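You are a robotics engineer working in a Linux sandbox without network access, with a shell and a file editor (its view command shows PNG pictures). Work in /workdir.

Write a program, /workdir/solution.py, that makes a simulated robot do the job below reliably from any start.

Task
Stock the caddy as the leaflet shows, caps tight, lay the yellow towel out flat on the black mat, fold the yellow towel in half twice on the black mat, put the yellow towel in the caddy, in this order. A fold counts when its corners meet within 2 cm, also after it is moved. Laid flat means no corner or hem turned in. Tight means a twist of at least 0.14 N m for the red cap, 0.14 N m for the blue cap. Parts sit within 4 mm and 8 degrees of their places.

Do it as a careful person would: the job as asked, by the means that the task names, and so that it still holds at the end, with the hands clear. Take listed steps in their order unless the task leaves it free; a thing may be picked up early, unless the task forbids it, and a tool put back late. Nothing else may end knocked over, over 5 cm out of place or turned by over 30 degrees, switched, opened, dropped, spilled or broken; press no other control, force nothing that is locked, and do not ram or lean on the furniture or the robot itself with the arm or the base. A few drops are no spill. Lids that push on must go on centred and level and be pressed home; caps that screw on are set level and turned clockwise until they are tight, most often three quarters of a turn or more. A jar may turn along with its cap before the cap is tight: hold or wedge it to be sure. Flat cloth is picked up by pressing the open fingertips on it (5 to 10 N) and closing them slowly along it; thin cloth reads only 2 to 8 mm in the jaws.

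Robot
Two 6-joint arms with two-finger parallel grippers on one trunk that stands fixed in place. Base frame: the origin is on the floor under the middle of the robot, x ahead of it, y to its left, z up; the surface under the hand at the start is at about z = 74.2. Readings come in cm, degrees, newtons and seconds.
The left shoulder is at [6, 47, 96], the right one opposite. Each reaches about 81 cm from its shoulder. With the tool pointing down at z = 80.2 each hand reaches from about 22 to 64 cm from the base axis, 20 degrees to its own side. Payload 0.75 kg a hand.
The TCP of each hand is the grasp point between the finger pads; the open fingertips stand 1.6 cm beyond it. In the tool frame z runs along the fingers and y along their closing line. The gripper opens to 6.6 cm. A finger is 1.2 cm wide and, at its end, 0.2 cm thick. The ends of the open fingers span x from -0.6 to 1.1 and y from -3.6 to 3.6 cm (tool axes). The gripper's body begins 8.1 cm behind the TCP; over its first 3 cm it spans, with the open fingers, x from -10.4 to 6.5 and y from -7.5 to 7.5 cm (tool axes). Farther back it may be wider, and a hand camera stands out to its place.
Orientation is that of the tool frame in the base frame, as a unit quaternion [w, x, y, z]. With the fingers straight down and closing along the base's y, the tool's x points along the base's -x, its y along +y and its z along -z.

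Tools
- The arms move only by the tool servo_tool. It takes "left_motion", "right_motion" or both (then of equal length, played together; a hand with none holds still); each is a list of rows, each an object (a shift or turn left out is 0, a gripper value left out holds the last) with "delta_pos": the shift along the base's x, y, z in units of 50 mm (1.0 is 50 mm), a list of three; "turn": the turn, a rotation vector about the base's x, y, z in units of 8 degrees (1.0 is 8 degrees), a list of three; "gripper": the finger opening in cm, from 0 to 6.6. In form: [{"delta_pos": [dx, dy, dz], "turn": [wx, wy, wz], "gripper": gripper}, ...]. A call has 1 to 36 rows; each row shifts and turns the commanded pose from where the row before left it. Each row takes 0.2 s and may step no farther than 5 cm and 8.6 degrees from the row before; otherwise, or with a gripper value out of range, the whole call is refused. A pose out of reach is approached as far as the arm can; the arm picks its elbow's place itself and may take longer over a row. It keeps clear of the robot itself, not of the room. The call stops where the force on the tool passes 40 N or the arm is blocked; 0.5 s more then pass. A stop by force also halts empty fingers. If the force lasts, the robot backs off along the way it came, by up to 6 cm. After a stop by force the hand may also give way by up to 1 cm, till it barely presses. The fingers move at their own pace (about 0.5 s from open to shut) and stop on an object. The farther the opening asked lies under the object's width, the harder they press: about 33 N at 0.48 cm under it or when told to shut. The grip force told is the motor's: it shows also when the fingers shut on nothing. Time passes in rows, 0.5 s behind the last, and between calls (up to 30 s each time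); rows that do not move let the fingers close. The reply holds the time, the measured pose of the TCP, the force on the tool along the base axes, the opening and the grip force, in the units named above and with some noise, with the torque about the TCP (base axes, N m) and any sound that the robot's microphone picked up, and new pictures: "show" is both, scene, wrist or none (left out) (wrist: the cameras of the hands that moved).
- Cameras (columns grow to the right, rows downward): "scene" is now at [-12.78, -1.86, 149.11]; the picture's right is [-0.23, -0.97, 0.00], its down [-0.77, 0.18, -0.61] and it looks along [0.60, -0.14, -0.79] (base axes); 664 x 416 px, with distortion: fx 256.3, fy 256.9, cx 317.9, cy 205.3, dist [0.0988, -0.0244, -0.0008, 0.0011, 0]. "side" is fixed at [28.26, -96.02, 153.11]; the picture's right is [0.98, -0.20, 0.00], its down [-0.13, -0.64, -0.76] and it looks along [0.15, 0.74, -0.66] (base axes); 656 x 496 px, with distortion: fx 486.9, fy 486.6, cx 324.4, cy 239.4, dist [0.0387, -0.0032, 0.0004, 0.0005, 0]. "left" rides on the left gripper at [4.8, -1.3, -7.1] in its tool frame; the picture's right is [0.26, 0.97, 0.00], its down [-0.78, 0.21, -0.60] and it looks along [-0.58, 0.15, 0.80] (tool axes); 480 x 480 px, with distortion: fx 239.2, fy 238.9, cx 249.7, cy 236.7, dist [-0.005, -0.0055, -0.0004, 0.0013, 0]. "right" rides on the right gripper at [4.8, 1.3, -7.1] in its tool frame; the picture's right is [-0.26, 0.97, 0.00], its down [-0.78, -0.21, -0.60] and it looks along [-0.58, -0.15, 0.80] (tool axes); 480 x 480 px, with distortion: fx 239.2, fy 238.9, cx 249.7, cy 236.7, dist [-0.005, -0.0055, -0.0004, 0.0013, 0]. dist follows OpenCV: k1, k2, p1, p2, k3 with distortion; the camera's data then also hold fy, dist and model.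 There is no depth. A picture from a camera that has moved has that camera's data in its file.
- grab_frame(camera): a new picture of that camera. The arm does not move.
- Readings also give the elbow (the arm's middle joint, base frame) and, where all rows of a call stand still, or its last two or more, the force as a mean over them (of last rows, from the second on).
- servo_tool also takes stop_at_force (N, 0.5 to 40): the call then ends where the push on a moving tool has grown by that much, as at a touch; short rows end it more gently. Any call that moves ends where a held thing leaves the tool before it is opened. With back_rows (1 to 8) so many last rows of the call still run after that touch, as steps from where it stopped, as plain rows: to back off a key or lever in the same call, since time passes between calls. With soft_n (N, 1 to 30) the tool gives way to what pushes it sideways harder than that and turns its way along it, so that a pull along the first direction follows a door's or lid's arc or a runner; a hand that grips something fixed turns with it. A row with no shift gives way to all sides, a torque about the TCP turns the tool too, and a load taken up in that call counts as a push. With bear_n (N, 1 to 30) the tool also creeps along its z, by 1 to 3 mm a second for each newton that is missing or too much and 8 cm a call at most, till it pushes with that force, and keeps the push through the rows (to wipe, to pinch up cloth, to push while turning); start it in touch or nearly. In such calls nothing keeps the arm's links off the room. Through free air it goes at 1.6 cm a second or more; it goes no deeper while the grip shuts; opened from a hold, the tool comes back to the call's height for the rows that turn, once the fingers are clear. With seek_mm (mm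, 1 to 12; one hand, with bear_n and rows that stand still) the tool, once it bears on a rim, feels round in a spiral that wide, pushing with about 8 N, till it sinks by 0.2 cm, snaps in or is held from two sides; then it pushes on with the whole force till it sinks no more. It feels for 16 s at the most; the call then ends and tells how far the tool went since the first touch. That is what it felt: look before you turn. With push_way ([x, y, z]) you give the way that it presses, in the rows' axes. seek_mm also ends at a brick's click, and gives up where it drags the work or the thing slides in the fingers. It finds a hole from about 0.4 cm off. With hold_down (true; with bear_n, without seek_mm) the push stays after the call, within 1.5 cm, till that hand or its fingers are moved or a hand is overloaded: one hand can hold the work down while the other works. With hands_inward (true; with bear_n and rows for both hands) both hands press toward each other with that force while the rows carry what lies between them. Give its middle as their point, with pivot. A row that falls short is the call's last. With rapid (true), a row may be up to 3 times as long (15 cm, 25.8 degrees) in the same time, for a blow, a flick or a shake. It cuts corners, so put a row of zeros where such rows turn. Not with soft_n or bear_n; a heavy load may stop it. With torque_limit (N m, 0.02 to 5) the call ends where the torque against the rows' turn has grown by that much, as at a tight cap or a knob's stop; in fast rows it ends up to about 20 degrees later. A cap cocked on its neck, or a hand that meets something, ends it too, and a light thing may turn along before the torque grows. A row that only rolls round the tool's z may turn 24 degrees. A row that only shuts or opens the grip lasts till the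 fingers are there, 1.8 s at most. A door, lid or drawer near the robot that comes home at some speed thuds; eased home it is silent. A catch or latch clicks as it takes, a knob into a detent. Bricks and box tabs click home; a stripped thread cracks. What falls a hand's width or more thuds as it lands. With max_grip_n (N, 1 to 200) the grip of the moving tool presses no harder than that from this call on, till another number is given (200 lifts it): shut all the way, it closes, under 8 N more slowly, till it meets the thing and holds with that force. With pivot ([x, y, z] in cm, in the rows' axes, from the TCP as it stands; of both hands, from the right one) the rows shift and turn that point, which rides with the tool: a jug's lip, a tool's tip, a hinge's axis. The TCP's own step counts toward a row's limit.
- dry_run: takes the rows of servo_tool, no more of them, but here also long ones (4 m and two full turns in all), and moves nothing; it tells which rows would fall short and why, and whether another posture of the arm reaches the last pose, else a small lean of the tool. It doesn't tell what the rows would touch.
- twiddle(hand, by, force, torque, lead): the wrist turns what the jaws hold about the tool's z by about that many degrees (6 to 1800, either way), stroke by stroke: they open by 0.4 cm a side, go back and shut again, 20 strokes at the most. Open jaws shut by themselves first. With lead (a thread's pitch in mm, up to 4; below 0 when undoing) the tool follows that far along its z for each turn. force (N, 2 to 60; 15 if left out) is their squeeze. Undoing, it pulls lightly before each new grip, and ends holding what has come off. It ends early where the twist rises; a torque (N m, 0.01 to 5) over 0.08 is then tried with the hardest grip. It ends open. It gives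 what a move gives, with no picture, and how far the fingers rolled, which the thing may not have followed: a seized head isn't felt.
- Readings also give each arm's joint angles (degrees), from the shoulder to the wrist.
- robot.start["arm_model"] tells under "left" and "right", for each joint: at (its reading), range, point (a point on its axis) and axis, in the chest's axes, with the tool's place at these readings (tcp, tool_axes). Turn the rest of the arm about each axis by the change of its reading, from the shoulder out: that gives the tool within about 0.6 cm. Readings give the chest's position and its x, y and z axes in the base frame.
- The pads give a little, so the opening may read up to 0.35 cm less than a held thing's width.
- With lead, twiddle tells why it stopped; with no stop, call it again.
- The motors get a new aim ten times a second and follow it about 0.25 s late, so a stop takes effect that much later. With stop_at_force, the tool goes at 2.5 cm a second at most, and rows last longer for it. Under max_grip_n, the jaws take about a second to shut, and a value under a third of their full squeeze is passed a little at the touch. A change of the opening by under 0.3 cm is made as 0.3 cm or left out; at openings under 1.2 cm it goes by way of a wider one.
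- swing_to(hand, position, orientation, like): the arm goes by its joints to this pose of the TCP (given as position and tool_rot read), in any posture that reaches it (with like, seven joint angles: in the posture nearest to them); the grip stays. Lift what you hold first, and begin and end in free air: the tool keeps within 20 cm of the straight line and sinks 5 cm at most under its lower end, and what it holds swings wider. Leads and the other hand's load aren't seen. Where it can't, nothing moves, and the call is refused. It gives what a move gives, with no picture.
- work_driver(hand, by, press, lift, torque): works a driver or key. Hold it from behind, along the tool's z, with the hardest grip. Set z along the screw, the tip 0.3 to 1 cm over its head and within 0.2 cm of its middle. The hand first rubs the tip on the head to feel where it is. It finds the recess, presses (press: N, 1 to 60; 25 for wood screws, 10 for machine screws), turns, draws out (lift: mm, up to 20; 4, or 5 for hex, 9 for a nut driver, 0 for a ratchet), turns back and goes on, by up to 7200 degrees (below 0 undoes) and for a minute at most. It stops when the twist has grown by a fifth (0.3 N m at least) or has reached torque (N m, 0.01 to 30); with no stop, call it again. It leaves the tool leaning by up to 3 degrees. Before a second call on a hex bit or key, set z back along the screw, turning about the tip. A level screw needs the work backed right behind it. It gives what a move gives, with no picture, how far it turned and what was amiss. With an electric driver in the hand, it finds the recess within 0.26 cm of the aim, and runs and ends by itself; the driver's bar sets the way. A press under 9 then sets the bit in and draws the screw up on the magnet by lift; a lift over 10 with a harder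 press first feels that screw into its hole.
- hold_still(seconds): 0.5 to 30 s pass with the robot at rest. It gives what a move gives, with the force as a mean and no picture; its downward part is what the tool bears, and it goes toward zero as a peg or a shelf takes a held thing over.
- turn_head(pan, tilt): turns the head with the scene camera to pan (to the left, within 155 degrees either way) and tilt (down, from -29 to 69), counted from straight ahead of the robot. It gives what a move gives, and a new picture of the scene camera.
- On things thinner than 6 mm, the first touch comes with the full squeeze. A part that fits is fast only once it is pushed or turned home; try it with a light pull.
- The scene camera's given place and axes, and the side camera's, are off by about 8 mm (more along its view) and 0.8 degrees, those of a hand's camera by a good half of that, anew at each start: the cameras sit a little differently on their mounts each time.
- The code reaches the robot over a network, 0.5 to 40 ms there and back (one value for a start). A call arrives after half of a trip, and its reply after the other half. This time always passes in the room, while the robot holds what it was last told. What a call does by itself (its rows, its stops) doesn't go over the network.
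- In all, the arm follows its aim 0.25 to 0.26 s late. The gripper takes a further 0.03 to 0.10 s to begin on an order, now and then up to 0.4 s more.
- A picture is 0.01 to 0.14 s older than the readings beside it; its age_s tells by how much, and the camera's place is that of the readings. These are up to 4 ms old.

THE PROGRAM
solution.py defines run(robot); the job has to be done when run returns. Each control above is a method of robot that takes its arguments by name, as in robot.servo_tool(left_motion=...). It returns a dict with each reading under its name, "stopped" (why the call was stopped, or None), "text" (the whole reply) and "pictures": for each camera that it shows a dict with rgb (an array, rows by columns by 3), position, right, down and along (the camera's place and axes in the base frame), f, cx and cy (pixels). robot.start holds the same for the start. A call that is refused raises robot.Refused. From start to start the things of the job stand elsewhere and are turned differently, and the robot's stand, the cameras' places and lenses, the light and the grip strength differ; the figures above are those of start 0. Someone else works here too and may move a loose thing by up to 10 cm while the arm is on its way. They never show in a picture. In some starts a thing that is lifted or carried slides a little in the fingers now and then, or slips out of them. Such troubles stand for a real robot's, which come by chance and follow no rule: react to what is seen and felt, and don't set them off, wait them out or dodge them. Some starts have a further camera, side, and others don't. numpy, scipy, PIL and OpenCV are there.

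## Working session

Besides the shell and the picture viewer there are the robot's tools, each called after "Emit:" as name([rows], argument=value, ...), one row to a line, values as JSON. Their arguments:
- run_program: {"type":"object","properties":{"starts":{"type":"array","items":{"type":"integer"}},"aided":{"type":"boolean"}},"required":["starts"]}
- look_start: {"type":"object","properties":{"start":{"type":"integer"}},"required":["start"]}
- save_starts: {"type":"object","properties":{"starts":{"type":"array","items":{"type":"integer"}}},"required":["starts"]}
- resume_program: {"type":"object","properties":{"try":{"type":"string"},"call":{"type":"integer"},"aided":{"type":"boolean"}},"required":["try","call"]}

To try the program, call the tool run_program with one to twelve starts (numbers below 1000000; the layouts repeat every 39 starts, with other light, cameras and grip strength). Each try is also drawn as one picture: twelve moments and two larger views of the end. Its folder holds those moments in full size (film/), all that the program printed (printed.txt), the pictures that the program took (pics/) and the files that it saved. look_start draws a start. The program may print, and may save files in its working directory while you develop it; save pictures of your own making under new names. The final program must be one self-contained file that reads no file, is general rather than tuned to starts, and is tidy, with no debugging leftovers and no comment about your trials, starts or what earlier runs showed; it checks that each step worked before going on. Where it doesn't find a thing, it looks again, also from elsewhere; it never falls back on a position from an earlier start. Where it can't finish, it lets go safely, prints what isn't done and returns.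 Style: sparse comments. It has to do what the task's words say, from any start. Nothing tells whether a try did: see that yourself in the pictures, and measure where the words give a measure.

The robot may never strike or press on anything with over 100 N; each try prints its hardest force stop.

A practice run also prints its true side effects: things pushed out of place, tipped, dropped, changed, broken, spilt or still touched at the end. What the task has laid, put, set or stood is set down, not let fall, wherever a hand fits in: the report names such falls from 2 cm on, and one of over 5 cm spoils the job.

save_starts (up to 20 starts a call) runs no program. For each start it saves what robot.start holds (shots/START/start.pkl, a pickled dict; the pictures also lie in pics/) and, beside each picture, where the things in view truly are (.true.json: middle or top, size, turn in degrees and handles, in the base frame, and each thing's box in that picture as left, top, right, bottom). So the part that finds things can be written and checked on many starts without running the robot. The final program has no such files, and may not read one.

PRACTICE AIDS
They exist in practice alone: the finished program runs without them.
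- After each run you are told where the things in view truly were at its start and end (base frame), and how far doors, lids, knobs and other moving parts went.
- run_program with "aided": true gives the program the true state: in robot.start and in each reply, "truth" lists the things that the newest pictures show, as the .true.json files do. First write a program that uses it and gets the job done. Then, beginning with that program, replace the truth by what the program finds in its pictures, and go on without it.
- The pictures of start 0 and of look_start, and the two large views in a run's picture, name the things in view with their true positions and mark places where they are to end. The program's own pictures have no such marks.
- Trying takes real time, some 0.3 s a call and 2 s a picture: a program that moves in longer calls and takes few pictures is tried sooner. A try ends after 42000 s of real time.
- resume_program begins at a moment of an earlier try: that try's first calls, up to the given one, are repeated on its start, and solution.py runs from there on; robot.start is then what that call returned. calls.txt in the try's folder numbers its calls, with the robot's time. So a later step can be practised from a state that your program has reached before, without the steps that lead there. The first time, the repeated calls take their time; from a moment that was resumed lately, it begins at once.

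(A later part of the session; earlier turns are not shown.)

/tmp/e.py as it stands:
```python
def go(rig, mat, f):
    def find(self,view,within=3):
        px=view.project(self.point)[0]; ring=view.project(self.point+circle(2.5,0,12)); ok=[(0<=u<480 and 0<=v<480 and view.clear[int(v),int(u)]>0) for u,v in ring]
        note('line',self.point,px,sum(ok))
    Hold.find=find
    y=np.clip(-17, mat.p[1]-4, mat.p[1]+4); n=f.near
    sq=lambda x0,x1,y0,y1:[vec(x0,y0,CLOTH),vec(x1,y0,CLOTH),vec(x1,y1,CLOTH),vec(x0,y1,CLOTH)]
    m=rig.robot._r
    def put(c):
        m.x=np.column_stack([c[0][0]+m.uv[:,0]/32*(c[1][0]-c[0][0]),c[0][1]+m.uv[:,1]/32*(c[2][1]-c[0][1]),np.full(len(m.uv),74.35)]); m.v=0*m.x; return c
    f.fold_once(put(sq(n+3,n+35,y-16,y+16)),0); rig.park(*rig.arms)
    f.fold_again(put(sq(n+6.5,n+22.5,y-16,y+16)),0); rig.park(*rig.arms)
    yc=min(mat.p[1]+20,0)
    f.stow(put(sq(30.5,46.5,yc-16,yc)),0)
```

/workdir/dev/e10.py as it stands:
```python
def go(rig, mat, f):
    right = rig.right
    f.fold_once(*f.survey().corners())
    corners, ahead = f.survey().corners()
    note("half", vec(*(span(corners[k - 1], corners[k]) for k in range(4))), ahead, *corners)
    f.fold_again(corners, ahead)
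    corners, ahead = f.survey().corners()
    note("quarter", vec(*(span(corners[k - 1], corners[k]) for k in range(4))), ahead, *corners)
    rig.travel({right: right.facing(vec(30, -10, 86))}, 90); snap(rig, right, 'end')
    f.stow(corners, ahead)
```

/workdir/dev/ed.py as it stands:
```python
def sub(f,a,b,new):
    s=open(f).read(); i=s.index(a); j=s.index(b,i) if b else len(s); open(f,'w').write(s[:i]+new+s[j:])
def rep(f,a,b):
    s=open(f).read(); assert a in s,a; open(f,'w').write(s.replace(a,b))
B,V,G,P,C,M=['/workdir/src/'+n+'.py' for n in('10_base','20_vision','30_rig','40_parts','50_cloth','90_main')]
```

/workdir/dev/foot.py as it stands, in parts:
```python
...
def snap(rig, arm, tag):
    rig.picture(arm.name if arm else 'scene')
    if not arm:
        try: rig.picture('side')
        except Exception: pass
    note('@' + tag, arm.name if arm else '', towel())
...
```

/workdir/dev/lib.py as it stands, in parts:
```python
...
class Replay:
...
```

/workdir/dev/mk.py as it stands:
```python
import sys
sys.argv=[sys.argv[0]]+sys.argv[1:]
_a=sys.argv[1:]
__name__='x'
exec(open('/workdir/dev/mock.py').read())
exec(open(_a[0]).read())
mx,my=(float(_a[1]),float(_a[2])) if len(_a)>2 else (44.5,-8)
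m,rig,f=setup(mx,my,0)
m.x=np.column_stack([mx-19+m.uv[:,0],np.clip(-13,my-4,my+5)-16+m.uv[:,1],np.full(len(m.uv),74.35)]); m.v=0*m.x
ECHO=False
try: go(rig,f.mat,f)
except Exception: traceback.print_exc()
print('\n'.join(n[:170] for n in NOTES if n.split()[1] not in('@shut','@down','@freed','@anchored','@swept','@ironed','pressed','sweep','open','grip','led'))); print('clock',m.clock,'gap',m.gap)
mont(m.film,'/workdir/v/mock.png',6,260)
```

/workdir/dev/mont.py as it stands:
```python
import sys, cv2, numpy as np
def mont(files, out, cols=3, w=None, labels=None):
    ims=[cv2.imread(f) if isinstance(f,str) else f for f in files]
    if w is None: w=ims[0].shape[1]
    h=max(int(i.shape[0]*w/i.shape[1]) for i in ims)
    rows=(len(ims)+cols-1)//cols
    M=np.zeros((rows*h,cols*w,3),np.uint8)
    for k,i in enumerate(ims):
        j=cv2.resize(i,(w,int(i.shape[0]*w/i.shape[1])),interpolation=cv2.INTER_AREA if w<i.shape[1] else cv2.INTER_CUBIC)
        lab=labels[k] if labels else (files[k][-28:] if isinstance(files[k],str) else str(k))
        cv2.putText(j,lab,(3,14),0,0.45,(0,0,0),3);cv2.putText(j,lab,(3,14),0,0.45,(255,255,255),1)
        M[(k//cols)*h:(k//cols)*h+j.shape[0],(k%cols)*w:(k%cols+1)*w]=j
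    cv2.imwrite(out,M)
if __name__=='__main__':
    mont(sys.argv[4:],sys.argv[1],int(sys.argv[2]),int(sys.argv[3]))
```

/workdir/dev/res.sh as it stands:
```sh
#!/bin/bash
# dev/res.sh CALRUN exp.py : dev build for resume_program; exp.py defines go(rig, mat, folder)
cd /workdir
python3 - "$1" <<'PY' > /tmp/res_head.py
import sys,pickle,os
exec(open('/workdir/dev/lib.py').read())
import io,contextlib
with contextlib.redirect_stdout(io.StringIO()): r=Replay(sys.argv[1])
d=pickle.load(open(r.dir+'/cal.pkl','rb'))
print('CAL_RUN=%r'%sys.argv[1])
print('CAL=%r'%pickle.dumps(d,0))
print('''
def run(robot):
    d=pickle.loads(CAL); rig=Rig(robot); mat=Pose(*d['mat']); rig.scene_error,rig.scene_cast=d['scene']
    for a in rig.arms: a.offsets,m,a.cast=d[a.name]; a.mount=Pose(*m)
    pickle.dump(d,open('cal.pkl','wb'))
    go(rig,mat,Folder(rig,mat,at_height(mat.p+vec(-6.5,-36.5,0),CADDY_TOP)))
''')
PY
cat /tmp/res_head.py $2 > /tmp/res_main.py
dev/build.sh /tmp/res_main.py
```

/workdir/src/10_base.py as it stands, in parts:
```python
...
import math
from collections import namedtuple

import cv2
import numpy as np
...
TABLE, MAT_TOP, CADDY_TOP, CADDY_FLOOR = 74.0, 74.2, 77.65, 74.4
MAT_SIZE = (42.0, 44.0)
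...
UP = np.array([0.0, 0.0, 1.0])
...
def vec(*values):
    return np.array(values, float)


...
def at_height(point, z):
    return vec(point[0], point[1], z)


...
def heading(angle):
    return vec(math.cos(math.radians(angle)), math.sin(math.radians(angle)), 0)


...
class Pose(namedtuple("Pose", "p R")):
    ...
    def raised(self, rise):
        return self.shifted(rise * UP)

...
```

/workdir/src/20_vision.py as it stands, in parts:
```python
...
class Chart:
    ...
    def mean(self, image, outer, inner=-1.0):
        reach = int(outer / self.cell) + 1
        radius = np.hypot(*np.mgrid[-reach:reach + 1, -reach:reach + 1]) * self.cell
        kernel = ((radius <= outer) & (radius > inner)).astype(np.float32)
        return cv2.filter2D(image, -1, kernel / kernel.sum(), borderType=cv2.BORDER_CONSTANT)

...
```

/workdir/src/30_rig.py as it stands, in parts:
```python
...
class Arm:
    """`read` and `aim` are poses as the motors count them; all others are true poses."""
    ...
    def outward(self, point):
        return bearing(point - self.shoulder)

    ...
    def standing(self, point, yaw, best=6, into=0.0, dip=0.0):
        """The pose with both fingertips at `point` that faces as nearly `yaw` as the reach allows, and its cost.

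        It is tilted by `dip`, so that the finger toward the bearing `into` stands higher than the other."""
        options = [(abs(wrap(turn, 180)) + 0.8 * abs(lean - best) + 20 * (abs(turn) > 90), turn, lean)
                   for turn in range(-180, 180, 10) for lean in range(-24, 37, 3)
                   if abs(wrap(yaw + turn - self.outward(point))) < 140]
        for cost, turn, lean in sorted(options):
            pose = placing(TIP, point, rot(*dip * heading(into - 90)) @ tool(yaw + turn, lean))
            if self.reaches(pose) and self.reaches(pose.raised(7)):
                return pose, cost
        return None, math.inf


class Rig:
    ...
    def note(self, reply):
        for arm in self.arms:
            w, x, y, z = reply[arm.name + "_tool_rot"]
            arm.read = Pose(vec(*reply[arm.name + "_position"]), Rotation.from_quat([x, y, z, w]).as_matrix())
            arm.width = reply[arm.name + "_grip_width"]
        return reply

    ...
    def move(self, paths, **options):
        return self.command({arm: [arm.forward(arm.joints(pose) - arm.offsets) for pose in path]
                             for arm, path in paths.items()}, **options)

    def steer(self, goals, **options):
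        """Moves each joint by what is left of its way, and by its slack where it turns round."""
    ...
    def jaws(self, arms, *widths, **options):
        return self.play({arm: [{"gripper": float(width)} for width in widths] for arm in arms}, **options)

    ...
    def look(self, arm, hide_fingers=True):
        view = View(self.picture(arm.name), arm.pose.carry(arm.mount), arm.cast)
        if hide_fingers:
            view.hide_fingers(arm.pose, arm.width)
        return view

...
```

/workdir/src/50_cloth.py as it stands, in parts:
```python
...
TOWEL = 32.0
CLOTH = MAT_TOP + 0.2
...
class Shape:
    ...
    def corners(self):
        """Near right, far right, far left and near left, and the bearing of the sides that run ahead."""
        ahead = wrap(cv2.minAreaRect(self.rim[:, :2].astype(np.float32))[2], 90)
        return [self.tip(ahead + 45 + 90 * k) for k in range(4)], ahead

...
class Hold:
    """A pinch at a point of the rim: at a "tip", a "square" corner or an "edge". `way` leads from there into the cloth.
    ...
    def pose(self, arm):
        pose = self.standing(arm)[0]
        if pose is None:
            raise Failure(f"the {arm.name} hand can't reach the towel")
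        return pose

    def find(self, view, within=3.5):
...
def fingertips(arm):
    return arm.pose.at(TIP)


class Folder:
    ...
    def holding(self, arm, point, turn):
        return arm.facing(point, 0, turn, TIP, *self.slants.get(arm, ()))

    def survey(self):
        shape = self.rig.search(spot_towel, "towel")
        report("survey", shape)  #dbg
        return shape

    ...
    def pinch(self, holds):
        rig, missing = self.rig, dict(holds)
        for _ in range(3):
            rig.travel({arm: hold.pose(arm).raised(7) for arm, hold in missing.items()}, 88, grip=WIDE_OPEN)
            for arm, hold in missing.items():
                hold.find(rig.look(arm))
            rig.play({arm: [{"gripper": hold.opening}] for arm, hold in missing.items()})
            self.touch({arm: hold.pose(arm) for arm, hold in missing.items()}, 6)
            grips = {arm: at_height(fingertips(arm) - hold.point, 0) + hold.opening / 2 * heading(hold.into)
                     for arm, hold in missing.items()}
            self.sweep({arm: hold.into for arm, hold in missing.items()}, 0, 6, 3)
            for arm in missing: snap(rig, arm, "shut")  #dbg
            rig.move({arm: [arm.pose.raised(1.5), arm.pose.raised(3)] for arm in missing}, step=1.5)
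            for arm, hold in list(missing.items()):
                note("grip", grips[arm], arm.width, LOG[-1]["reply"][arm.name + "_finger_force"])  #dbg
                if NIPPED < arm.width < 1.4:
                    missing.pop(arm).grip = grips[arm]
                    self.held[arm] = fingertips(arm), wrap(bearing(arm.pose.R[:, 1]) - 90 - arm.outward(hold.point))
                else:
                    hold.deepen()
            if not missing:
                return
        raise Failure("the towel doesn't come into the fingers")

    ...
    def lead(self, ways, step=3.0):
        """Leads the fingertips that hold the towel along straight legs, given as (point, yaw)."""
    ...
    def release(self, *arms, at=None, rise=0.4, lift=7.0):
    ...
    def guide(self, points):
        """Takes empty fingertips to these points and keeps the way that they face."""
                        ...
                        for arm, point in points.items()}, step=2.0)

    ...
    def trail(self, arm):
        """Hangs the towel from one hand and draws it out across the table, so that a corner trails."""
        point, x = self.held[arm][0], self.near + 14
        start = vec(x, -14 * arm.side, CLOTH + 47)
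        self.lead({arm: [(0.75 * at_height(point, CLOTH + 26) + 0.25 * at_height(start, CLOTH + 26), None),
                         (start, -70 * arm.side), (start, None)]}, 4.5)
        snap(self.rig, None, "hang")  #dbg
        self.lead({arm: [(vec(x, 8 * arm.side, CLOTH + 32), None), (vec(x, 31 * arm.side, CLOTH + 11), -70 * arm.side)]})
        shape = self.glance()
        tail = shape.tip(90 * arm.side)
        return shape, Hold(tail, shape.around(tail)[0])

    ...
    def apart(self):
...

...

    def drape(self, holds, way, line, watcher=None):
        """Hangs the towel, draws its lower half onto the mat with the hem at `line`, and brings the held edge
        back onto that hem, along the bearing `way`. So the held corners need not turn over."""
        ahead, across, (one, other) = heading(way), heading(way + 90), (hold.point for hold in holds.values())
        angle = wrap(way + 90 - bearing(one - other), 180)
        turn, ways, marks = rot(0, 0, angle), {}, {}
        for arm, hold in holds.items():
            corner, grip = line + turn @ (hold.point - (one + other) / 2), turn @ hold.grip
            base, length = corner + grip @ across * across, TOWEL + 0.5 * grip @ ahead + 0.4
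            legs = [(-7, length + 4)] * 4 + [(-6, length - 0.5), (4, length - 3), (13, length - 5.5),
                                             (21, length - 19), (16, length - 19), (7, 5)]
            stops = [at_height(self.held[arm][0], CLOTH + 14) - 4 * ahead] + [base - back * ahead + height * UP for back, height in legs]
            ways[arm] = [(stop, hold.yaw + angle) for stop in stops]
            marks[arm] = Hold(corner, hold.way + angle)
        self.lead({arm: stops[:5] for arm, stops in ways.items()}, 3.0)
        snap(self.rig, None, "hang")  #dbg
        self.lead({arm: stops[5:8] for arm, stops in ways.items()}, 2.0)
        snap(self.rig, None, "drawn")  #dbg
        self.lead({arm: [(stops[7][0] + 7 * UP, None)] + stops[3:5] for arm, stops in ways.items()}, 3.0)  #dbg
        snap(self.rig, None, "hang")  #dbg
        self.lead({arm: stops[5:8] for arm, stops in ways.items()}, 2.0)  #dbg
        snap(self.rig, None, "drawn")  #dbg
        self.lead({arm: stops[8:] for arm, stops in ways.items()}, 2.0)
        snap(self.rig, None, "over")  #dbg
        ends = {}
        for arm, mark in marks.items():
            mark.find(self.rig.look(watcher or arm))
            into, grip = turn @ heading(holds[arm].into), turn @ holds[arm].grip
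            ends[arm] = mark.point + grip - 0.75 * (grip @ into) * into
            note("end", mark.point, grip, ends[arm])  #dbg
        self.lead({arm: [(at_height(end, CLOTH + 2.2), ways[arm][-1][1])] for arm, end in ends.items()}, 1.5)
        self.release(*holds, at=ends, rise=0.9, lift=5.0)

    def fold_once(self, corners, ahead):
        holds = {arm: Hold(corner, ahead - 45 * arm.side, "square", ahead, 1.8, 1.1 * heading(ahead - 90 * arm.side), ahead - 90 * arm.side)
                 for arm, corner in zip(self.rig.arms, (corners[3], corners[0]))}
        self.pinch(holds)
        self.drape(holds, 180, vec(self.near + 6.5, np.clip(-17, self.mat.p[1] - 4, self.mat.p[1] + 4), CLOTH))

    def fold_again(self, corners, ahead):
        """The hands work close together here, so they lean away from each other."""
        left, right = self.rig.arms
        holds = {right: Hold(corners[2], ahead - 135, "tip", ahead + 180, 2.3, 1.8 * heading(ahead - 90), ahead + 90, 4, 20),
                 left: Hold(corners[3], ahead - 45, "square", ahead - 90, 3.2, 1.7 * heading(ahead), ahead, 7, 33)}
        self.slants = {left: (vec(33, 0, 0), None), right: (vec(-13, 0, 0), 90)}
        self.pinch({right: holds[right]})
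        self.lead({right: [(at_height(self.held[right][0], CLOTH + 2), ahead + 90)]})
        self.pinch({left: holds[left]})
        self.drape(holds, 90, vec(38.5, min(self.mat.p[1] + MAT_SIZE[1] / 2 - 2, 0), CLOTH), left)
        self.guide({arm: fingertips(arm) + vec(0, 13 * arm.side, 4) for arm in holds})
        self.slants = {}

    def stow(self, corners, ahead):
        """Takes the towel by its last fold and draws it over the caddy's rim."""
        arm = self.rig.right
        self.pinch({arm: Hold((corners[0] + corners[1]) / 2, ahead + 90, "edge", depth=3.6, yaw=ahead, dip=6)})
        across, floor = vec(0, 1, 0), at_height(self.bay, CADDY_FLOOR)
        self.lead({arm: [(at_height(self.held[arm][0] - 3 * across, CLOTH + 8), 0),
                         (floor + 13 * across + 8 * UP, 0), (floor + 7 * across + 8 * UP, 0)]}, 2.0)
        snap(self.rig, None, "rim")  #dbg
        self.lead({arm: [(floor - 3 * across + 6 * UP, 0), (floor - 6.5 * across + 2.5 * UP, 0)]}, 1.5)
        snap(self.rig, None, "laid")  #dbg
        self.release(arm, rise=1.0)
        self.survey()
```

Emit:
resume_program(try="010_start10", call=362, aided=true)

```text
start 10: the program ran to its end; ended at 505 s after 13 calls; force stops 0; side effects: wj towel is still touched; picture: runs/023_start10/film.png
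truly, at the start (base frame, cm): red sample bottle middle [35.8, 30.6, 78.3], turned -122.0 degrees; blue sample bottle middle [26.2, 40.3, 78.3], turned 93.0 degrees; red cap middle [39.5, 40.9, 74.8], turned 38.0 degrees; blue cap middle [34.9, 22.8, 74.8], turned 152.0 degrees; yellow towel middle [56.1, 29.8, 76.0], its own corners [[50.7, 27.7, 74.1], [54.9, 18.0, 74.1], [56.7, 20.4, 75.0], [50.5, 41.0, 74.1]], 20% lying open; black mat top [44.5, -8.0, 74.2], turned -90.0 degrees; caddy top [38.0, -44.5, 74.4], turned -90.0 degrees
truly, at the end (base frame, cm): red sample bottle middle [52.7, -38.7, 78.7], turned 128.0 degrees; blue sample bottle middle [52.7, -50.3, 78.7], turned -71.0 degrees; red cap middle [52.7, -38.7, 82.8], turned -138.0 degrees; blue cap middle [52.7, -50.3, 82.9], turned 39.0 degrees; yellow towel middle [41.0, -11.4, 74.6], its own corners [[56.9, 5.1, 74.9], [24.8, 3.7, 74.3], [27.4, -27.9, 76.8], [57.3, -27.0, 74.9]], 97% lying open; black mat top [44.5, -8.0, 74.2], turned -90.0 degrees; caddy top [38.1, -44.5, 74.4], turned -90.0 degrees; caddy middle [41.6, -44.5, 75.8], turned -90.0 degrees
               for arm, path in paths.items()}, **options)
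                         ^^^^^^^^^^^^^^^^^^^^^^^^^^^^^^^^^^^^^^^^^^^
  File "solution.py", line 529, in command
    raise Failure(reply["stopped"])
<run_path>.Failure: stopped in row 4 (left hand): the held thing left the tool; the commanded pose is now the measured one
```

```bash
cd /workdir; cut -c1-170 runs/023_start10/notes.txt | grep -vE '^[0-9]+ @(shut|down|freed) right.*|pressed' 
```

```text
1 @survey 1071.62 open 0.97 top 75.8 own [[56.9,5.1,74.9],[24.9,4.1,74.3],[27.3,-27.5,74.4],[57.3,-27.0,74.9]]
3 find [25.35 4.20 74.40] [-0.40 0.20 0.00] -2.30 81.29
4 find [26.50 -27.85 74.40] [-1.00 -0.60 0.00] -0.67 76.61
10 sweep 0.26 0.22 anchor slid [-0.61 -0.56 0.05] [-0.22 0.17 0.05] 
11 @shut left open 0.96 top 75.8 own [[56.9,5.1,74.9],[26.1,3.2,74.4],[27.7,-27.5,74.4],[57.3,-27.0,74.9]]
13 EXC Traceback (most recent call last):   File "solution.py", line 1400, in run     _run(_Tap(robot))     ~~~~^^^^^^^^^^^^^   File "solution.py", line 1337, in run     
```

```bash
cd /workdir; python3 - <<'E'
exec(open('/workdir/dev/ed.py').read())
rep(C,"(16, length - 19), (7, 5)]","(16, length - 19), (7, 7.5)]")
rep(C,'"square", ahead, 1.8, 1.1 *','"square", ahead, 2.4, 1.2 *')
rep(C,"""            rig.move({arm: [arm.pose.raised(1.5), arm.pose.raised(3)] for arm in missing}, step=1.5)
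""","""            lifted = {arm: [arm.pose.raised(3)] for arm in missing}
            for _ in range(2):
                with suppress(Failure):
                    rig.move(lifted, step=0.8)
                    break
""")
rep(B,"from collections import namedtuple\n","from collections import namedtuple\nfrom contextlib import suppress\n")
E
for a in "44.5 -8" ; do python3 dev/mk.py /tmp/e.py $a 2>&1 | grep -E '!!|Err|Fail|clock|line'; done; dev/res.sh 010_start10 dev/e10.py
```

```text
2 line [26.50 4.00 74.40] [244.73 114.59] 12
3 line [26.50 -28.00 74.40] [254.75 112.60] 12
23 line [30.00 4.00 74.40] [143.18 95.88] 12
24 line [30.00 -28.00 74.40] [357.34 93.55] 12
38 line [46.00 4.00 74.40] [225.84 141.43] 12
49 line [30.00 4.00 74.40] [323.78 68.08] 11
68 line [46.50 0.00 74.40] [294.38 215.85] 5
69 line [30.50 0.00 74.40] [418.72 85.62] 10
82 line [38.50 -16.00 74.40] [212.15 147.41] 12
clock 116.50000000000936 gap (np.float64(2.6521739105088344), array([31.41,  0.1 , 76.48]), array([43.67,  1.57, 77.95]))
1410 solution.py
```

```bash
cd /workdir; python3 - <<'E'
exec(open('/workdir/dev/ed.py').read())
rep(C,"(16, length - 19), (7, 7.5)]","(16, length - 19), (6.5, 6)]")
rep(C,"def drape(self, holds, way, line, watcher=None):","def drape(self, holds, way, line):")
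rep(C,"look(watcher or arm)","look(arm)")
rep(C,"- 2, 0), CLOTH), left)\n","- 2, 0), CLOTH))\n")
rep(C,"heading(ahead - 90), ahead + 90, 4, 20)","heading(ahead - 90), ahead - 90, 4, -15)")
rep(C,"CLOTH + 2), ahead + 90)]})","CLOTH + 2), ahead - 90)]})")
rep(G,"for lean in range(-24, 37, 3)","for lean in range(-30, 37, 3)")
rep(G,"self.outward(point))) < 140]","self.outward(point))) < 150]")
E
for a in "44.5 -8" "49.5 -8" "49.5 -23"; do python3 dev/mk.py /tmp/e.py $a 2>&1 | grep -E '!!|Err|Fail|clock|line' | tail -6; done; dev/res.sh 010_start10 dev/e10.py
```

```text
38 line [46.00 4.00 74.40] [266.13 148.77] 12
49 line [30.00 4.00 74.40] [323.78 68.08] 11
68 line [46.50 0.00 74.40] [289.71 -19.41] 6
69 line [30.50 0.00 74.40] [413.44 104.30] 11
84 line [38.50 -16.00 74.40] [212.15 147.41] 12
clock 120.30000000001023 gap (np.float64(2.6526093791524006), array([31.41,  0.74, 76.48]), array([43.64,  1.07, 77.76]))
38 line [51.00 4.00 74.40] [265.58 169.68] 12
49 line [35.00 4.00 74.40] [323.78 68.08] 11
68 line [46.50 0.00 74.40] [294.59 -21.38] 5
69 line [30.50 0.00 74.40] [408.44 109.24] 12
84 line [38.50 -16.00 74.40] [212.15 147.41] 12
clock 118.30000000000977 gap (np.float64(2.733174199944298), array([36.17,  1.47, 75.95]), array([48.41,  0.69, 77.26]))
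38 line [51.00 -3.00 74.40] [264.87 143.03] 12
49 line [35.00 -3.00 74.40] [323.78 68.08] 11
68 line [46.50 -3.00 74.40] [289.71 -19.41] 6
69 line [30.50 -3.00 74.40] [408.95 108.74] 12
84 line [38.50 -19.00 74.40] [212.15 147.41] 12
clock 118.70000000000987 gap (np.float64(2.7015528024024182), array([36.17, -6.21, 75.91]), array([48.61, -5.8 , 77.82]))
1410 solution.py
```

```bash
cd /workdir; python3 - <<'E'
exec(open('/workdir/dev/ed.py').read())
rep(C,"right: (vec(-13, 0, 0), 90)}","right: (vec(-13, 22, 0), 90)}")
rep(C,"ahead - 90, 4, -15)","ahead - 90, 4, -21)")
E
for a in "44.5 -8" "49.5 -8" "49.5 -23"; do python3 dev/mk.py /tmp/e.py $a 2>&1 | grep -E '!!|Err|Fail|clock|line' | tail -4; done; dev/res.sh 010_start10 dev/e10.py
```

```text
68 line [46.50 0.00 74.40] [297.23 55.08] 11
69 line [30.50 0.00 74.40] [413.44 104.30] 11
82 line [38.50 -16.00 74.40] [212.15 147.41] 12
clock 115.70000000000918 gap (np.float64(2.650760232918641), array([31.41,  0.1 , 76.48]), array([43.64,  1.02, 77.73]))
68 line [46.50 0.00 74.40] [300.99 53.72] 10
69 line [30.50 0.00 74.40] [408.44 109.24] 12
82 line [38.50 -16.00 74.40] [212.15 147.41] 12
clock 116.70000000000941 gap (np.float64(2.733174199944298), array([36.17,  1.47, 75.95]), array([48.41,  0.69, 77.26]))
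68 line [46.50 -3.00 74.40] [297.23 55.08] 11
69 line [30.50 -3.00 74.40] [408.95 108.74] 12
82 line [38.50 -19.00 74.40] [212.15 147.41] 12
clock 117.1000000000095 gap (np.float64(2.7263333258154367), array([36.17, -5.57, 75.91]), array([48.6 , -5.95, 77.73]))
1410 solution.py
```

Emit:
resume_program(try="010_start10", call=362, aided=true)

```text
start 10: the program ran to its end; ended at 617 s after 117 calls; force stops 0; side effects: none; picture: runs/024_start10/film.png
truly, at the start (base frame, cm): red sample bottle middle [35.8, 30.6, 78.3], turned -122.0 degrees; blue sample bottle middle [26.2, 40.3, 78.3], turned 93.0 degrees; red cap middle [39.5, 40.9, 74.8], turned 38.0 degrees; blue cap middle [34.9, 22.8, 74.8], turned 152.0 degrees; yellow towel middle [56.1, 29.8, 76.0], its own corners [[50.7, 27.7, 74.1], [54.9, 18.0, 74.1], [56.7, 20.4, 75.0], [50.5, 41.0, 74.1]], 20% lying open; black mat top [44.5, -8.0, 74.2], turned -90.0 degrees; caddy top [38.0, -44.5, 74.4], turned -90.0 degrees
truly, at the end (base frame, cm): red sample bottle middle [52.7, -38.7, 78.7], turned 128.0 degrees; blue sample bottle middle [52.7, -50.3, 78.7], turned -71.0 degrees; red cap middle [52.7, -38.7, 82.8], turned -138.0 degrees; blue cap middle [52.7, -50.3, 82.9], turned 39.0 degrees; yellow towel middle [38.4, -45.2, 74.9], its own corners [[30.9, -38.5, 74.9], [30.4, -37.6, 74.5], [28.1, -38.6, 75.6], [36.0, -35.5, 75.1]], 29% lying open; black mat top [44.5, -8.0, 74.2], turned -90.0 degrees; caddy top [38.1, -44.5, 74.4], turned -90.0 degrees; caddy middle [41.6, -44.5, 75.8], turned -90.0 degrees
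```

```bash
cd /workdir; cut -c1-170 runs/024_start10/notes.txt | grep -vE '^[0-9]+ @(shut|down|freed) right.*|pressed' 
```

```text
1 @survey 1071.62 open 0.97 top 75.8 own [[56.9,5.1,74.9],[24.9,4.1,74.3],[27.3,-27.5,74.4],[57.3,-27.0,74.9]]
3 find [25.35 4.20 74.40] [-0.40 0.20 0.00] -1.93 82.13
4 find [26.50 -27.85 74.40] [-1.00 -0.60 0.00] -0.54 76.71
10 sweep 0.81 0.30 anchor slid [-0.30 -0.22 0.03] [-0.52 0.15 0.03] 
11 @shut left open 0.96 top 76.0 own [[56.7,5.2,74.9],[26.2,3.8,75.2],[27.9,-27.5,74.4],[57.3,-27.0,74.9]]
13 grip [2.45 -1.19 0.00] 0.81 30.90
13 grip [2.44 1.25 0.00] 0.30 4.90
14 led [23.45 2.28 108.93] [23.85 -27.24 108.83] 0.81 0.30
16 @hang  open 0.13 top 110.1 own [[26.9,3.1,78.7],[22.8,3.0,109.5],[23.5,-28.3,109.1],[25.9,-28.6,79.1]]
17 led [43.30 2.43 99.82] [43.38 -27.16 99.59] 0.81 0.30
19 @drawn  open 0.41 top 101.1 own [[30.3,3.4,74.5],[42.5,3.4,100.2],[43.1,-28.1,99.7],[31.3,-28.1,75.2]]
20 led [23.78 2.04 107.99] [23.92 -26.91 109.10] 0.81 0.30
22 @hang  open 0.14 top 110.4 own [[22.5,2.3,77.4],[23.1,2.8,108.6],[23.6,-27.9,109.3],[21.3,-29.7,79.4]]
23 led [43.14 2.54 99.25] [43.40 -27.26 99.61] 0.81 0.30
25 @drawn  open 0.42 top 100.8 own [[29.9,3.1,74.6],[42.4,3.5,99.7],[43.1,-28.2,99.7],[30.7,-28.5,75.1]]
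26 led [36.54 2.89 78.19] [36.93 -27.60 79.47] 0.81 0.30
28 @over  open 0.52 top 80.6 own [[30.0,3.1,74.6],[35.7,3.7,78.8],[36.6,-28.6,79.5],[31.4,-28.8,75.0]]
29 find [30.53 2.69 74.40] [0.10 -1.00 0.00] 11.29 75.96
29 end [30.53 2.69 74.40] [2.40 -1.28 0.00] [31.10 1.48 74.40]
30 find [31.43 -28.68 74.40] [1.00 -0.30 0.00] -3.01 87.65
30 end [31.43 -28.68 74.40] [2.49 1.16 0.00] [32.08 -27.45 74.40]
31 led [30.82 2.03 74.71] [32.06 -27.78 76.05] 0.81 0.30
33 @down left open 0.5 top 76.5 own [[30.0,3.0,74.7],[30.3,2.5,75.7],[31.8,-28.3,75.4],[31.4,-28.9,74.7]]
35 open [0.06 0.15 -0.02] [0.02 0.12 0.21]
37 @freed left open 0.51 top 75.7 own [[30.0,3.1,74.5],[28.9,2.8,74.7],[30.4,-28.7,74.3],[31.4,-29.0,74.4]]
40 @survey 568.56 open 0.51 top 75.7 own [[30.0,3.1,74.5],[28.9,2.8,74.7],[30.4,-28.7,74.3],[31.4,-29.0,74.4]]
40 half [31.06 15.25 33.27 16.16] 1.91 [31.25 -29.25 74.40] [46.50 -29.25 74.40] [45.25 4.00 74.40] [29.25 1.75 74.40]
42 find [45.45 3.90 74.40] [0.20 -0.10 0.00] 0.52 99.06
48 sweep 0.37 anchor slid [1.00 -0.72 0.07] 
50 grip [-2.09 -1.79 0.00] 0.26 6.60
51 led [43.61 0.59 75.18] 0.26
53 find [30.45 3.35 74.40] [1.20 1.60 0.00] -0.10 78.67
59 sweep 0.63 anchor slid [0.70 -0.22 -0.07] 
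60 @shut left open 0.48 top 76.3 own [[31.1,0.6,74.2],[31.0,0.6,74.6],[30.4,-28.6,74.3],[31.4,-28.9,74.7]]
61 grip [1.97 -3.23 0.00] 0.22 30.50
62 led [44.35 7.49 106.62] [33.11 6.71 107.46] 0.26 0.22
64 @hang  open 0.11 top 108.3 own [[31.3,7.0,106.9],[31.1,7.0,107.2],[30.4,7.1,77.0],[34.2,4.5,74.9]]
65 led [43.89 -12.86 98.24] [33.02 -12.91 98.71] 0.26 0.22
67 @drawn  open 0.24 top 99.7 own [[31.4,-12.8,98.0],[31.2,-12.7,98.3],[30.8,-1.8,75.6],[35.1,0.9,74.4]]
68 led [43.93 7.12 108.60] [33.25 6.77 107.73] 0.26 0.22
70 @hang  open 0.1 top 110.3 own [[31.4,7.0,107.1],[31.2,7.1,107.5],[32.0,11.7,77.9],[39.4,12.5,76.1]]
71 led [44.00 -12.77 98.21] [32.76 -12.81 98.67] 0.26 0.22
73 @drawn  open 0.25 top 99.7 own [[31.2,-12.8,98.0],[31.0,-12.6,98.3],[30.6,-1.6,75.6],[36.2,1.9,74.4]]
74 led [43.52 -6.83 79.13] [32.70 -5.89 78.16] 0.26 0.22
76 @over  open 0.3 top 80.1 own [[30.9,-5.7,77.6],[30.7,-5.6,78.0],[30.9,-1.6,75.8],[37.5,1.1,74.7]]
77 find [48.51 -0.40 74.40] [2.50 -0.40 0.00] -5.85 95.51
77 end [48.51 -0.40 74.40] [-2.15 -1.71 0.00] [47.96 -2.12 74.40]
78 find [32.79 -0.80 74.40] [1.80 -0.80 0.00] -18.48 93.64
78 end [32.79 -0.80 74.40] [1.86 -3.30 0.00] [34.66 -1.63 74.40]
79 led [47.51 -2.08 75.31] [34.71 -1.31 75.28] 0.30 0.22
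84 @down left open 0.28 top 76.6 own [[32.8,-0.9,74.4],[32.7,-1.4,75.0],[30.9,-1.6,75.7],[37.7,1.6,74.7]]
85 open [-0.52 0.49 0.06] [-0.08 -0.00 -0.22]
88 @freed left open 0.31 top 76.5 own [[32.7,-1.1,74.6],[32.7,0.2,74.3],[30.8,-1.6,75.7],[38.4,1.9,74.5]]
91 @survey 331.56 open 0.31 top 76.5 own [[32.7,-1.1,74.6],[32.7,0.2,74.3],[30.8,-1.6,75.7],[38.4,1.9,74.5]]
91 quarter [16.16 18.51 15.78 17.27] -1.19 [31.00 -16.25 74.40] [49.50 -16.75 74.40] [50.50 -1.00 74.40] [33.25 -0.25 74.40]
93 @end right open 0.31 top 76.5 own [[32.7,-1.1,74.6],[32.7,0.2,74.3],[30.8,-1.6,75.7],[38.4,1.9,74.5]]
95 find [40.25 -16.50 74.40] [0.00 0.00 0.00] 0.55 181.85
101 sweep 0.81 anchor slid [0.71 -0.16 0.02] 
103 grip [0.16 3.69 0.00] 0.30 30.10
104 led [38.08 -37.79 81.65] 0.30
106 @rim  open 0.24 top 83.8 own [[30.5,-27.2,74.6],[30.2,-26.2,74.3],[28.0,-27.2,75.4],[35.8,-24.0,74.4]]
107 led [38.39 -51.10 76.89] 0.30
109 @laid  open 0.27 top 79.0 own [[30.9,-38.5,74.8],[30.4,-37.6,74.5],[28.1,-38.6,75.5],[36.0,-35.5,75.1]]
113 open [0.02 -0.12 -0.02]
117 @survey 312.75 open 0.29 top 77.1 own [[30.9,-38.5,74.9],[30.4,-37.6,74.5],[28.1,-38.6,75.6],[36.0,-35.5,75.1]]
```

```bash
cd /workdir; cat >> dev/lib.py <<'E'
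def crops(run,items,cols=4,size=(400,300)):
    r=Replay(run); ims=[]
    for it in items:
        n,box=(it,None) if isinstance(it,int) else it
        (c,f),=[(c,f) for (k,c),f in r.files.items() if k==n]
        im=cv2.imread(f); box=box or {'scene':(220,160,480,355),'side':(150,130,470,370)}.get(c,(0,0,480,360))
        im=cv2.resize(im[box[1]:box[3],box[0]:box[2]],size,interpolation=cv2.INTER_CUBIC); cv2.putText(im,f'{n} {c}',(4,14),0,.5,(255,255,255),1); ims.append(im)
    ims+=[0*ims[0]]*(-len(ims)%cols)
    cv2.imwrite('/workdir/v/a.png',np.vstack([np.hstack(ims[i:i+cols]) for i in range(0,len(ims),cols)]))
E
cat > dev/cr.py <<'E'
exec(open('/workdir/dev/lib.py').read())
crops(sys.argv[1],[int(a) for a in sys.argv[2:]],int(os.environ.get('C',4)))
E
python3 dev/cr.py 024_start10 18 24 40 60 63 64 67 70 78 91 93 117
```

```text
(no output)
```

View /workdir/v/a.png

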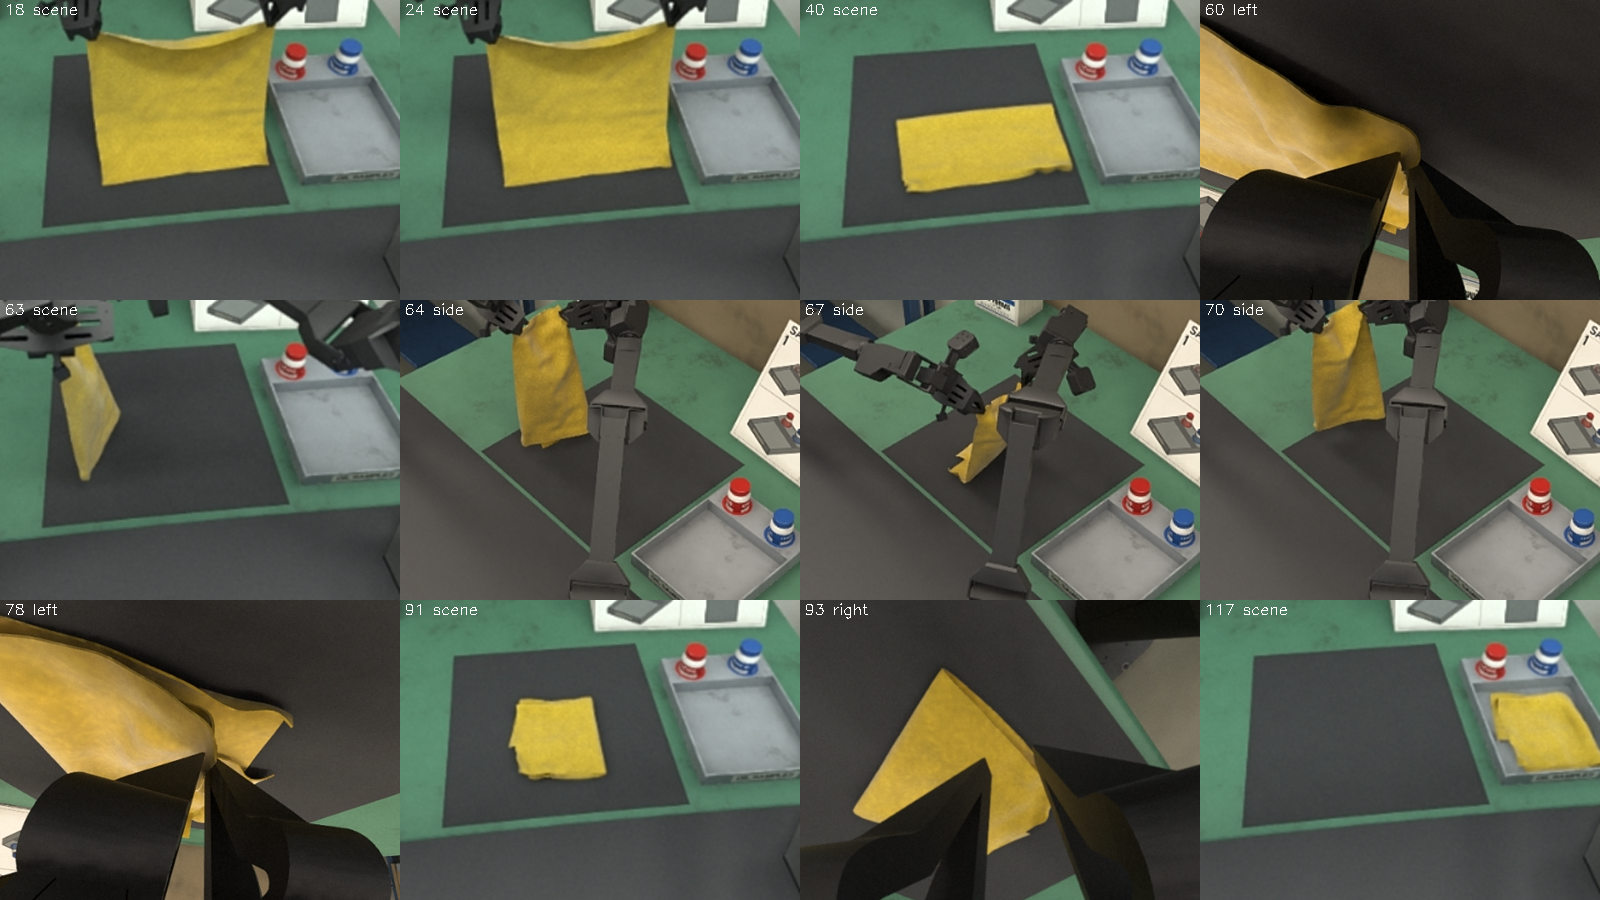

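```bash
cd /workdir
cp src/50_cloth.py dev/cloth_v6.py; python3 - <<'E'
exec(open('/workdir/dev/ed.py').read())
s=open(C).read()
s='\n'.join(l for l in s.split('\n') if 'stops[7][0] + 7 * UP' not in l)
s=s.replace('''        snap(self.rig, None, "hang")  #dbg
        self.lead({arm: stops[5:8] for arm, stops in ways.items()}, 2.0)  #dbg
        snap(self.rig, None, "drawn")  #dbg
''','')
open(C,'w').write(s)
rep(C,"mark.point + grip - 0.75 * (grip @ into) * into","mark.point + grip - 0.8 * into")
sub(C,"    def fold_again",None,'''    def fold_again(self, corners, ahead):
        """Takes the left end over onto the right one. The hands work close together, so they lean apart."""
        left, right = self.rig.arms
        way = ahead - 90
        along, across = heading(way), heading(ahead)
        holds = {right: Hold(corners[2], ahead - 135, "tip", way, 2.4, -1.0 * across, ahead, 4),
                 left: Hold(corners[3], ahead - 45, "square", way, 2.6, 1.5 * across, ahead, 6, 33)}
        self.slants = {left: (vec(33, 0, 0), None), right: (vec(-13, 0, 0), 90)}
        self.pinch({right: holds[right]})
        self.lead({right: [(at_height(self.held[right][0], CLOTH + 2), ahead)]})
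        self.rig.steer({right: self.holding(right, *self.held[right])})
        self.pinch({left: holds[left]})
        draw = (min(self.mat.p[1] + MAT_SIZE[1] / 2 - 1.5, 0) - np.mean(corners, 0)[1]) / along[1] * along
        marks = {right: Hold(corners[1] + draw, ahead + 135), left: Hold(corners[0] + draw, ahead + 45)}
        spine = np.mean(corners, 0) + draw
        starts = {arm: at_height(hold.point + hold.grip, CLOTH) for arm, hold in holds.items()}
        legs = [(-11, 8), (-6, 11.5), (0, 12), (TOWEL / 2 - 6.5, 5)]
        ways = {arm: [(start + ((spine - start) @ along + by) * along + height * UP, ahead) for by, height in legs]
                for arm, start in starts.items()}
        self.lead({arm: stops[:1] for arm, stops in ways.items()}, 2.0)
        snap(self.rig, None, "drawn")  #dbg
        self.lead({arm: stops[1:] for arm, stops in ways.items()}, 2.0)
        snap(self.rig, None, "over")  #dbg
        ends = {}
        for arm, mark in marks.items():
            mark.find(self.rig.look(arm))
            ends[arm] = at_height(mark.point + holds[arm].grip @ across * across - (holds[arm].grip @ along + 0.2) * along, MAT_TOP + 1.3)
            note("end", mark.point, holds[arm].grip, ends[arm])  #dbg
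        self.lead({arm: [(end - 2.5 * along + UP, ahead)] for arm, end in ends.items()}, 1.5)
        for back in (1.5, 0.5, 0):
            self.guide({arm: end - back * along for arm, end in ends.items()})
        note("at", *(fingertips(arm) - end for arm, end in ends.items()))  #dbg
        for arm in ends: snap(self.rig, arm, "down")  #dbg
        self.rig.jaws(ends, 1.4)
        self.held = {}
        for arm in ends: snap(self.rig, arm, "open")  #dbg
        for by in (1.5, 3.0, 4.5):
            self.guide({arm: end + by * along for arm, end in ends.items()})
            note("at", *(fingertips(arm) - end for arm, end in ends.items()))  #dbg
            for arm in ends: snap(self.rig, arm, "wiped")  #dbg
        self.guide({arm: end + 4.5 * along + 5 * UP for arm, end in ends.items()})
        for arm in ends: snap(self.rig, arm, "freed")  #dbg
        self.guide({arm: fingertips(arm) + vec(0, 13 * arm.side, 4) for arm in holds})
        self.slants = {}

    def stow(self, corners, ahead):
        """Takes the towel by its last fold, swings it round on the mat and draws it over the caddy's rim."""
        arm = self.rig.right
        self.pinch({arm: Hold((corners[2] + corners[3]) / 2, ahead - 90, "edge", depth=3.4, yaw=ahead + 180, dip=6)})
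        across, floor = vec(0, 1, 0), at_height(self.bay, CADDY_FLOOR)
        pivot = at_height(self.held[arm][0] - 7 * heading(ahead + 90), CLOTH + 3)
        arc = [(pivot + 13 * heading(angle), angle + 90) for angle in np.linspace(ahead + 90, -90, 10)]
        self.lead({arm: arc[:5]}, 1.5)
        snap(self.rig, None, "swing")  #dbg
        self.lead({arm: arc[5:]}, 1.5)
        snap(self.rig, None, "swung")  #dbg
        self.lead({arm: [(floor + 13 * across + 7.5 * UP, 0), (floor + 7 * across + 7.5 * UP, 0)]}, 2.0)
        snap(self.rig, None, "rim")  #dbg
        self.lead({arm: [(floor - 3 * across + 6 * UP, 0), (floor - 6.5 * across + 2.5 * UP, 0)]}, 1.5)
        snap(self.rig, None, "laid")  #dbg
        self.release(arm, rise=1.0)
        self.survey()
''')
s=open('/tmp/e.py').read().replace("n+6.5,n+22.5","n+6,n+22").replace("sq(30.5,46.5,","sq(n+6,n+22,"); open('/tmp/e.py','w').write(s)
E
cp /tmp/e.py dev/mke.py; for a in "44.5 -8" "49.5 -8" "49.5 -23"; do python3 dev/mk.py dev/mke.py $a 2>&1 | grep -E '!!|Err|Fail|clock|line' | tail -6; done
```

```text
3 line [26.50 -28.00 74.40] [254.75 112.60] 12
19 line [30.00 4.00 74.40] [142.67 101.97] 12
20 line [30.00 -28.00 74.40] [357.80 99.50] 12
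34 line [45.50 4.00 74.40] [253.50 87.88] 12
46 line [29.50 4.00 74.40] [313.41 68.53] 12
clock 60.09999999999766 gap (np.float64(4.987824520866547), array([30.71,  1.31, 76.48]), array([44.76,  0.27, 77.78]))
2 line [31.50 4.00 74.40] [244.73 114.59] 12
3 line [31.50 -28.00 74.40] [254.75 112.60] 12
19 line [35.00 4.00 74.40] [142.67 101.97] 12
20 line [35.00 -28.00 74.40] [357.80 99.50] 12
34 line [50.50 4.00 74.40] [248.91 102.15] 12
clock 46.09999999999845 gap (np.float64(7.345106319597654), array([35.26,  2.16, 81.98]), array([ 35.37, -26.25,  81.98]))
3 line [31.50 -35.00 74.40] [254.75 112.60] 12
19 line [35.00 -3.00 74.40] [124.47 83.62] 12
20 line [35.00 -35.00 74.40] [357.80 99.50] 12
34 line [50.50 -3.00 74.40] [263.01 130.92] 12
46 line [34.50 -3.00 74.40] [313.41 68.53] 12
clock 60.299999999997645 gap (np.float64(4.937202850910612), array([35.47, -5.64, 75.92]), array([49.64, -6.57, 77.81]))
```

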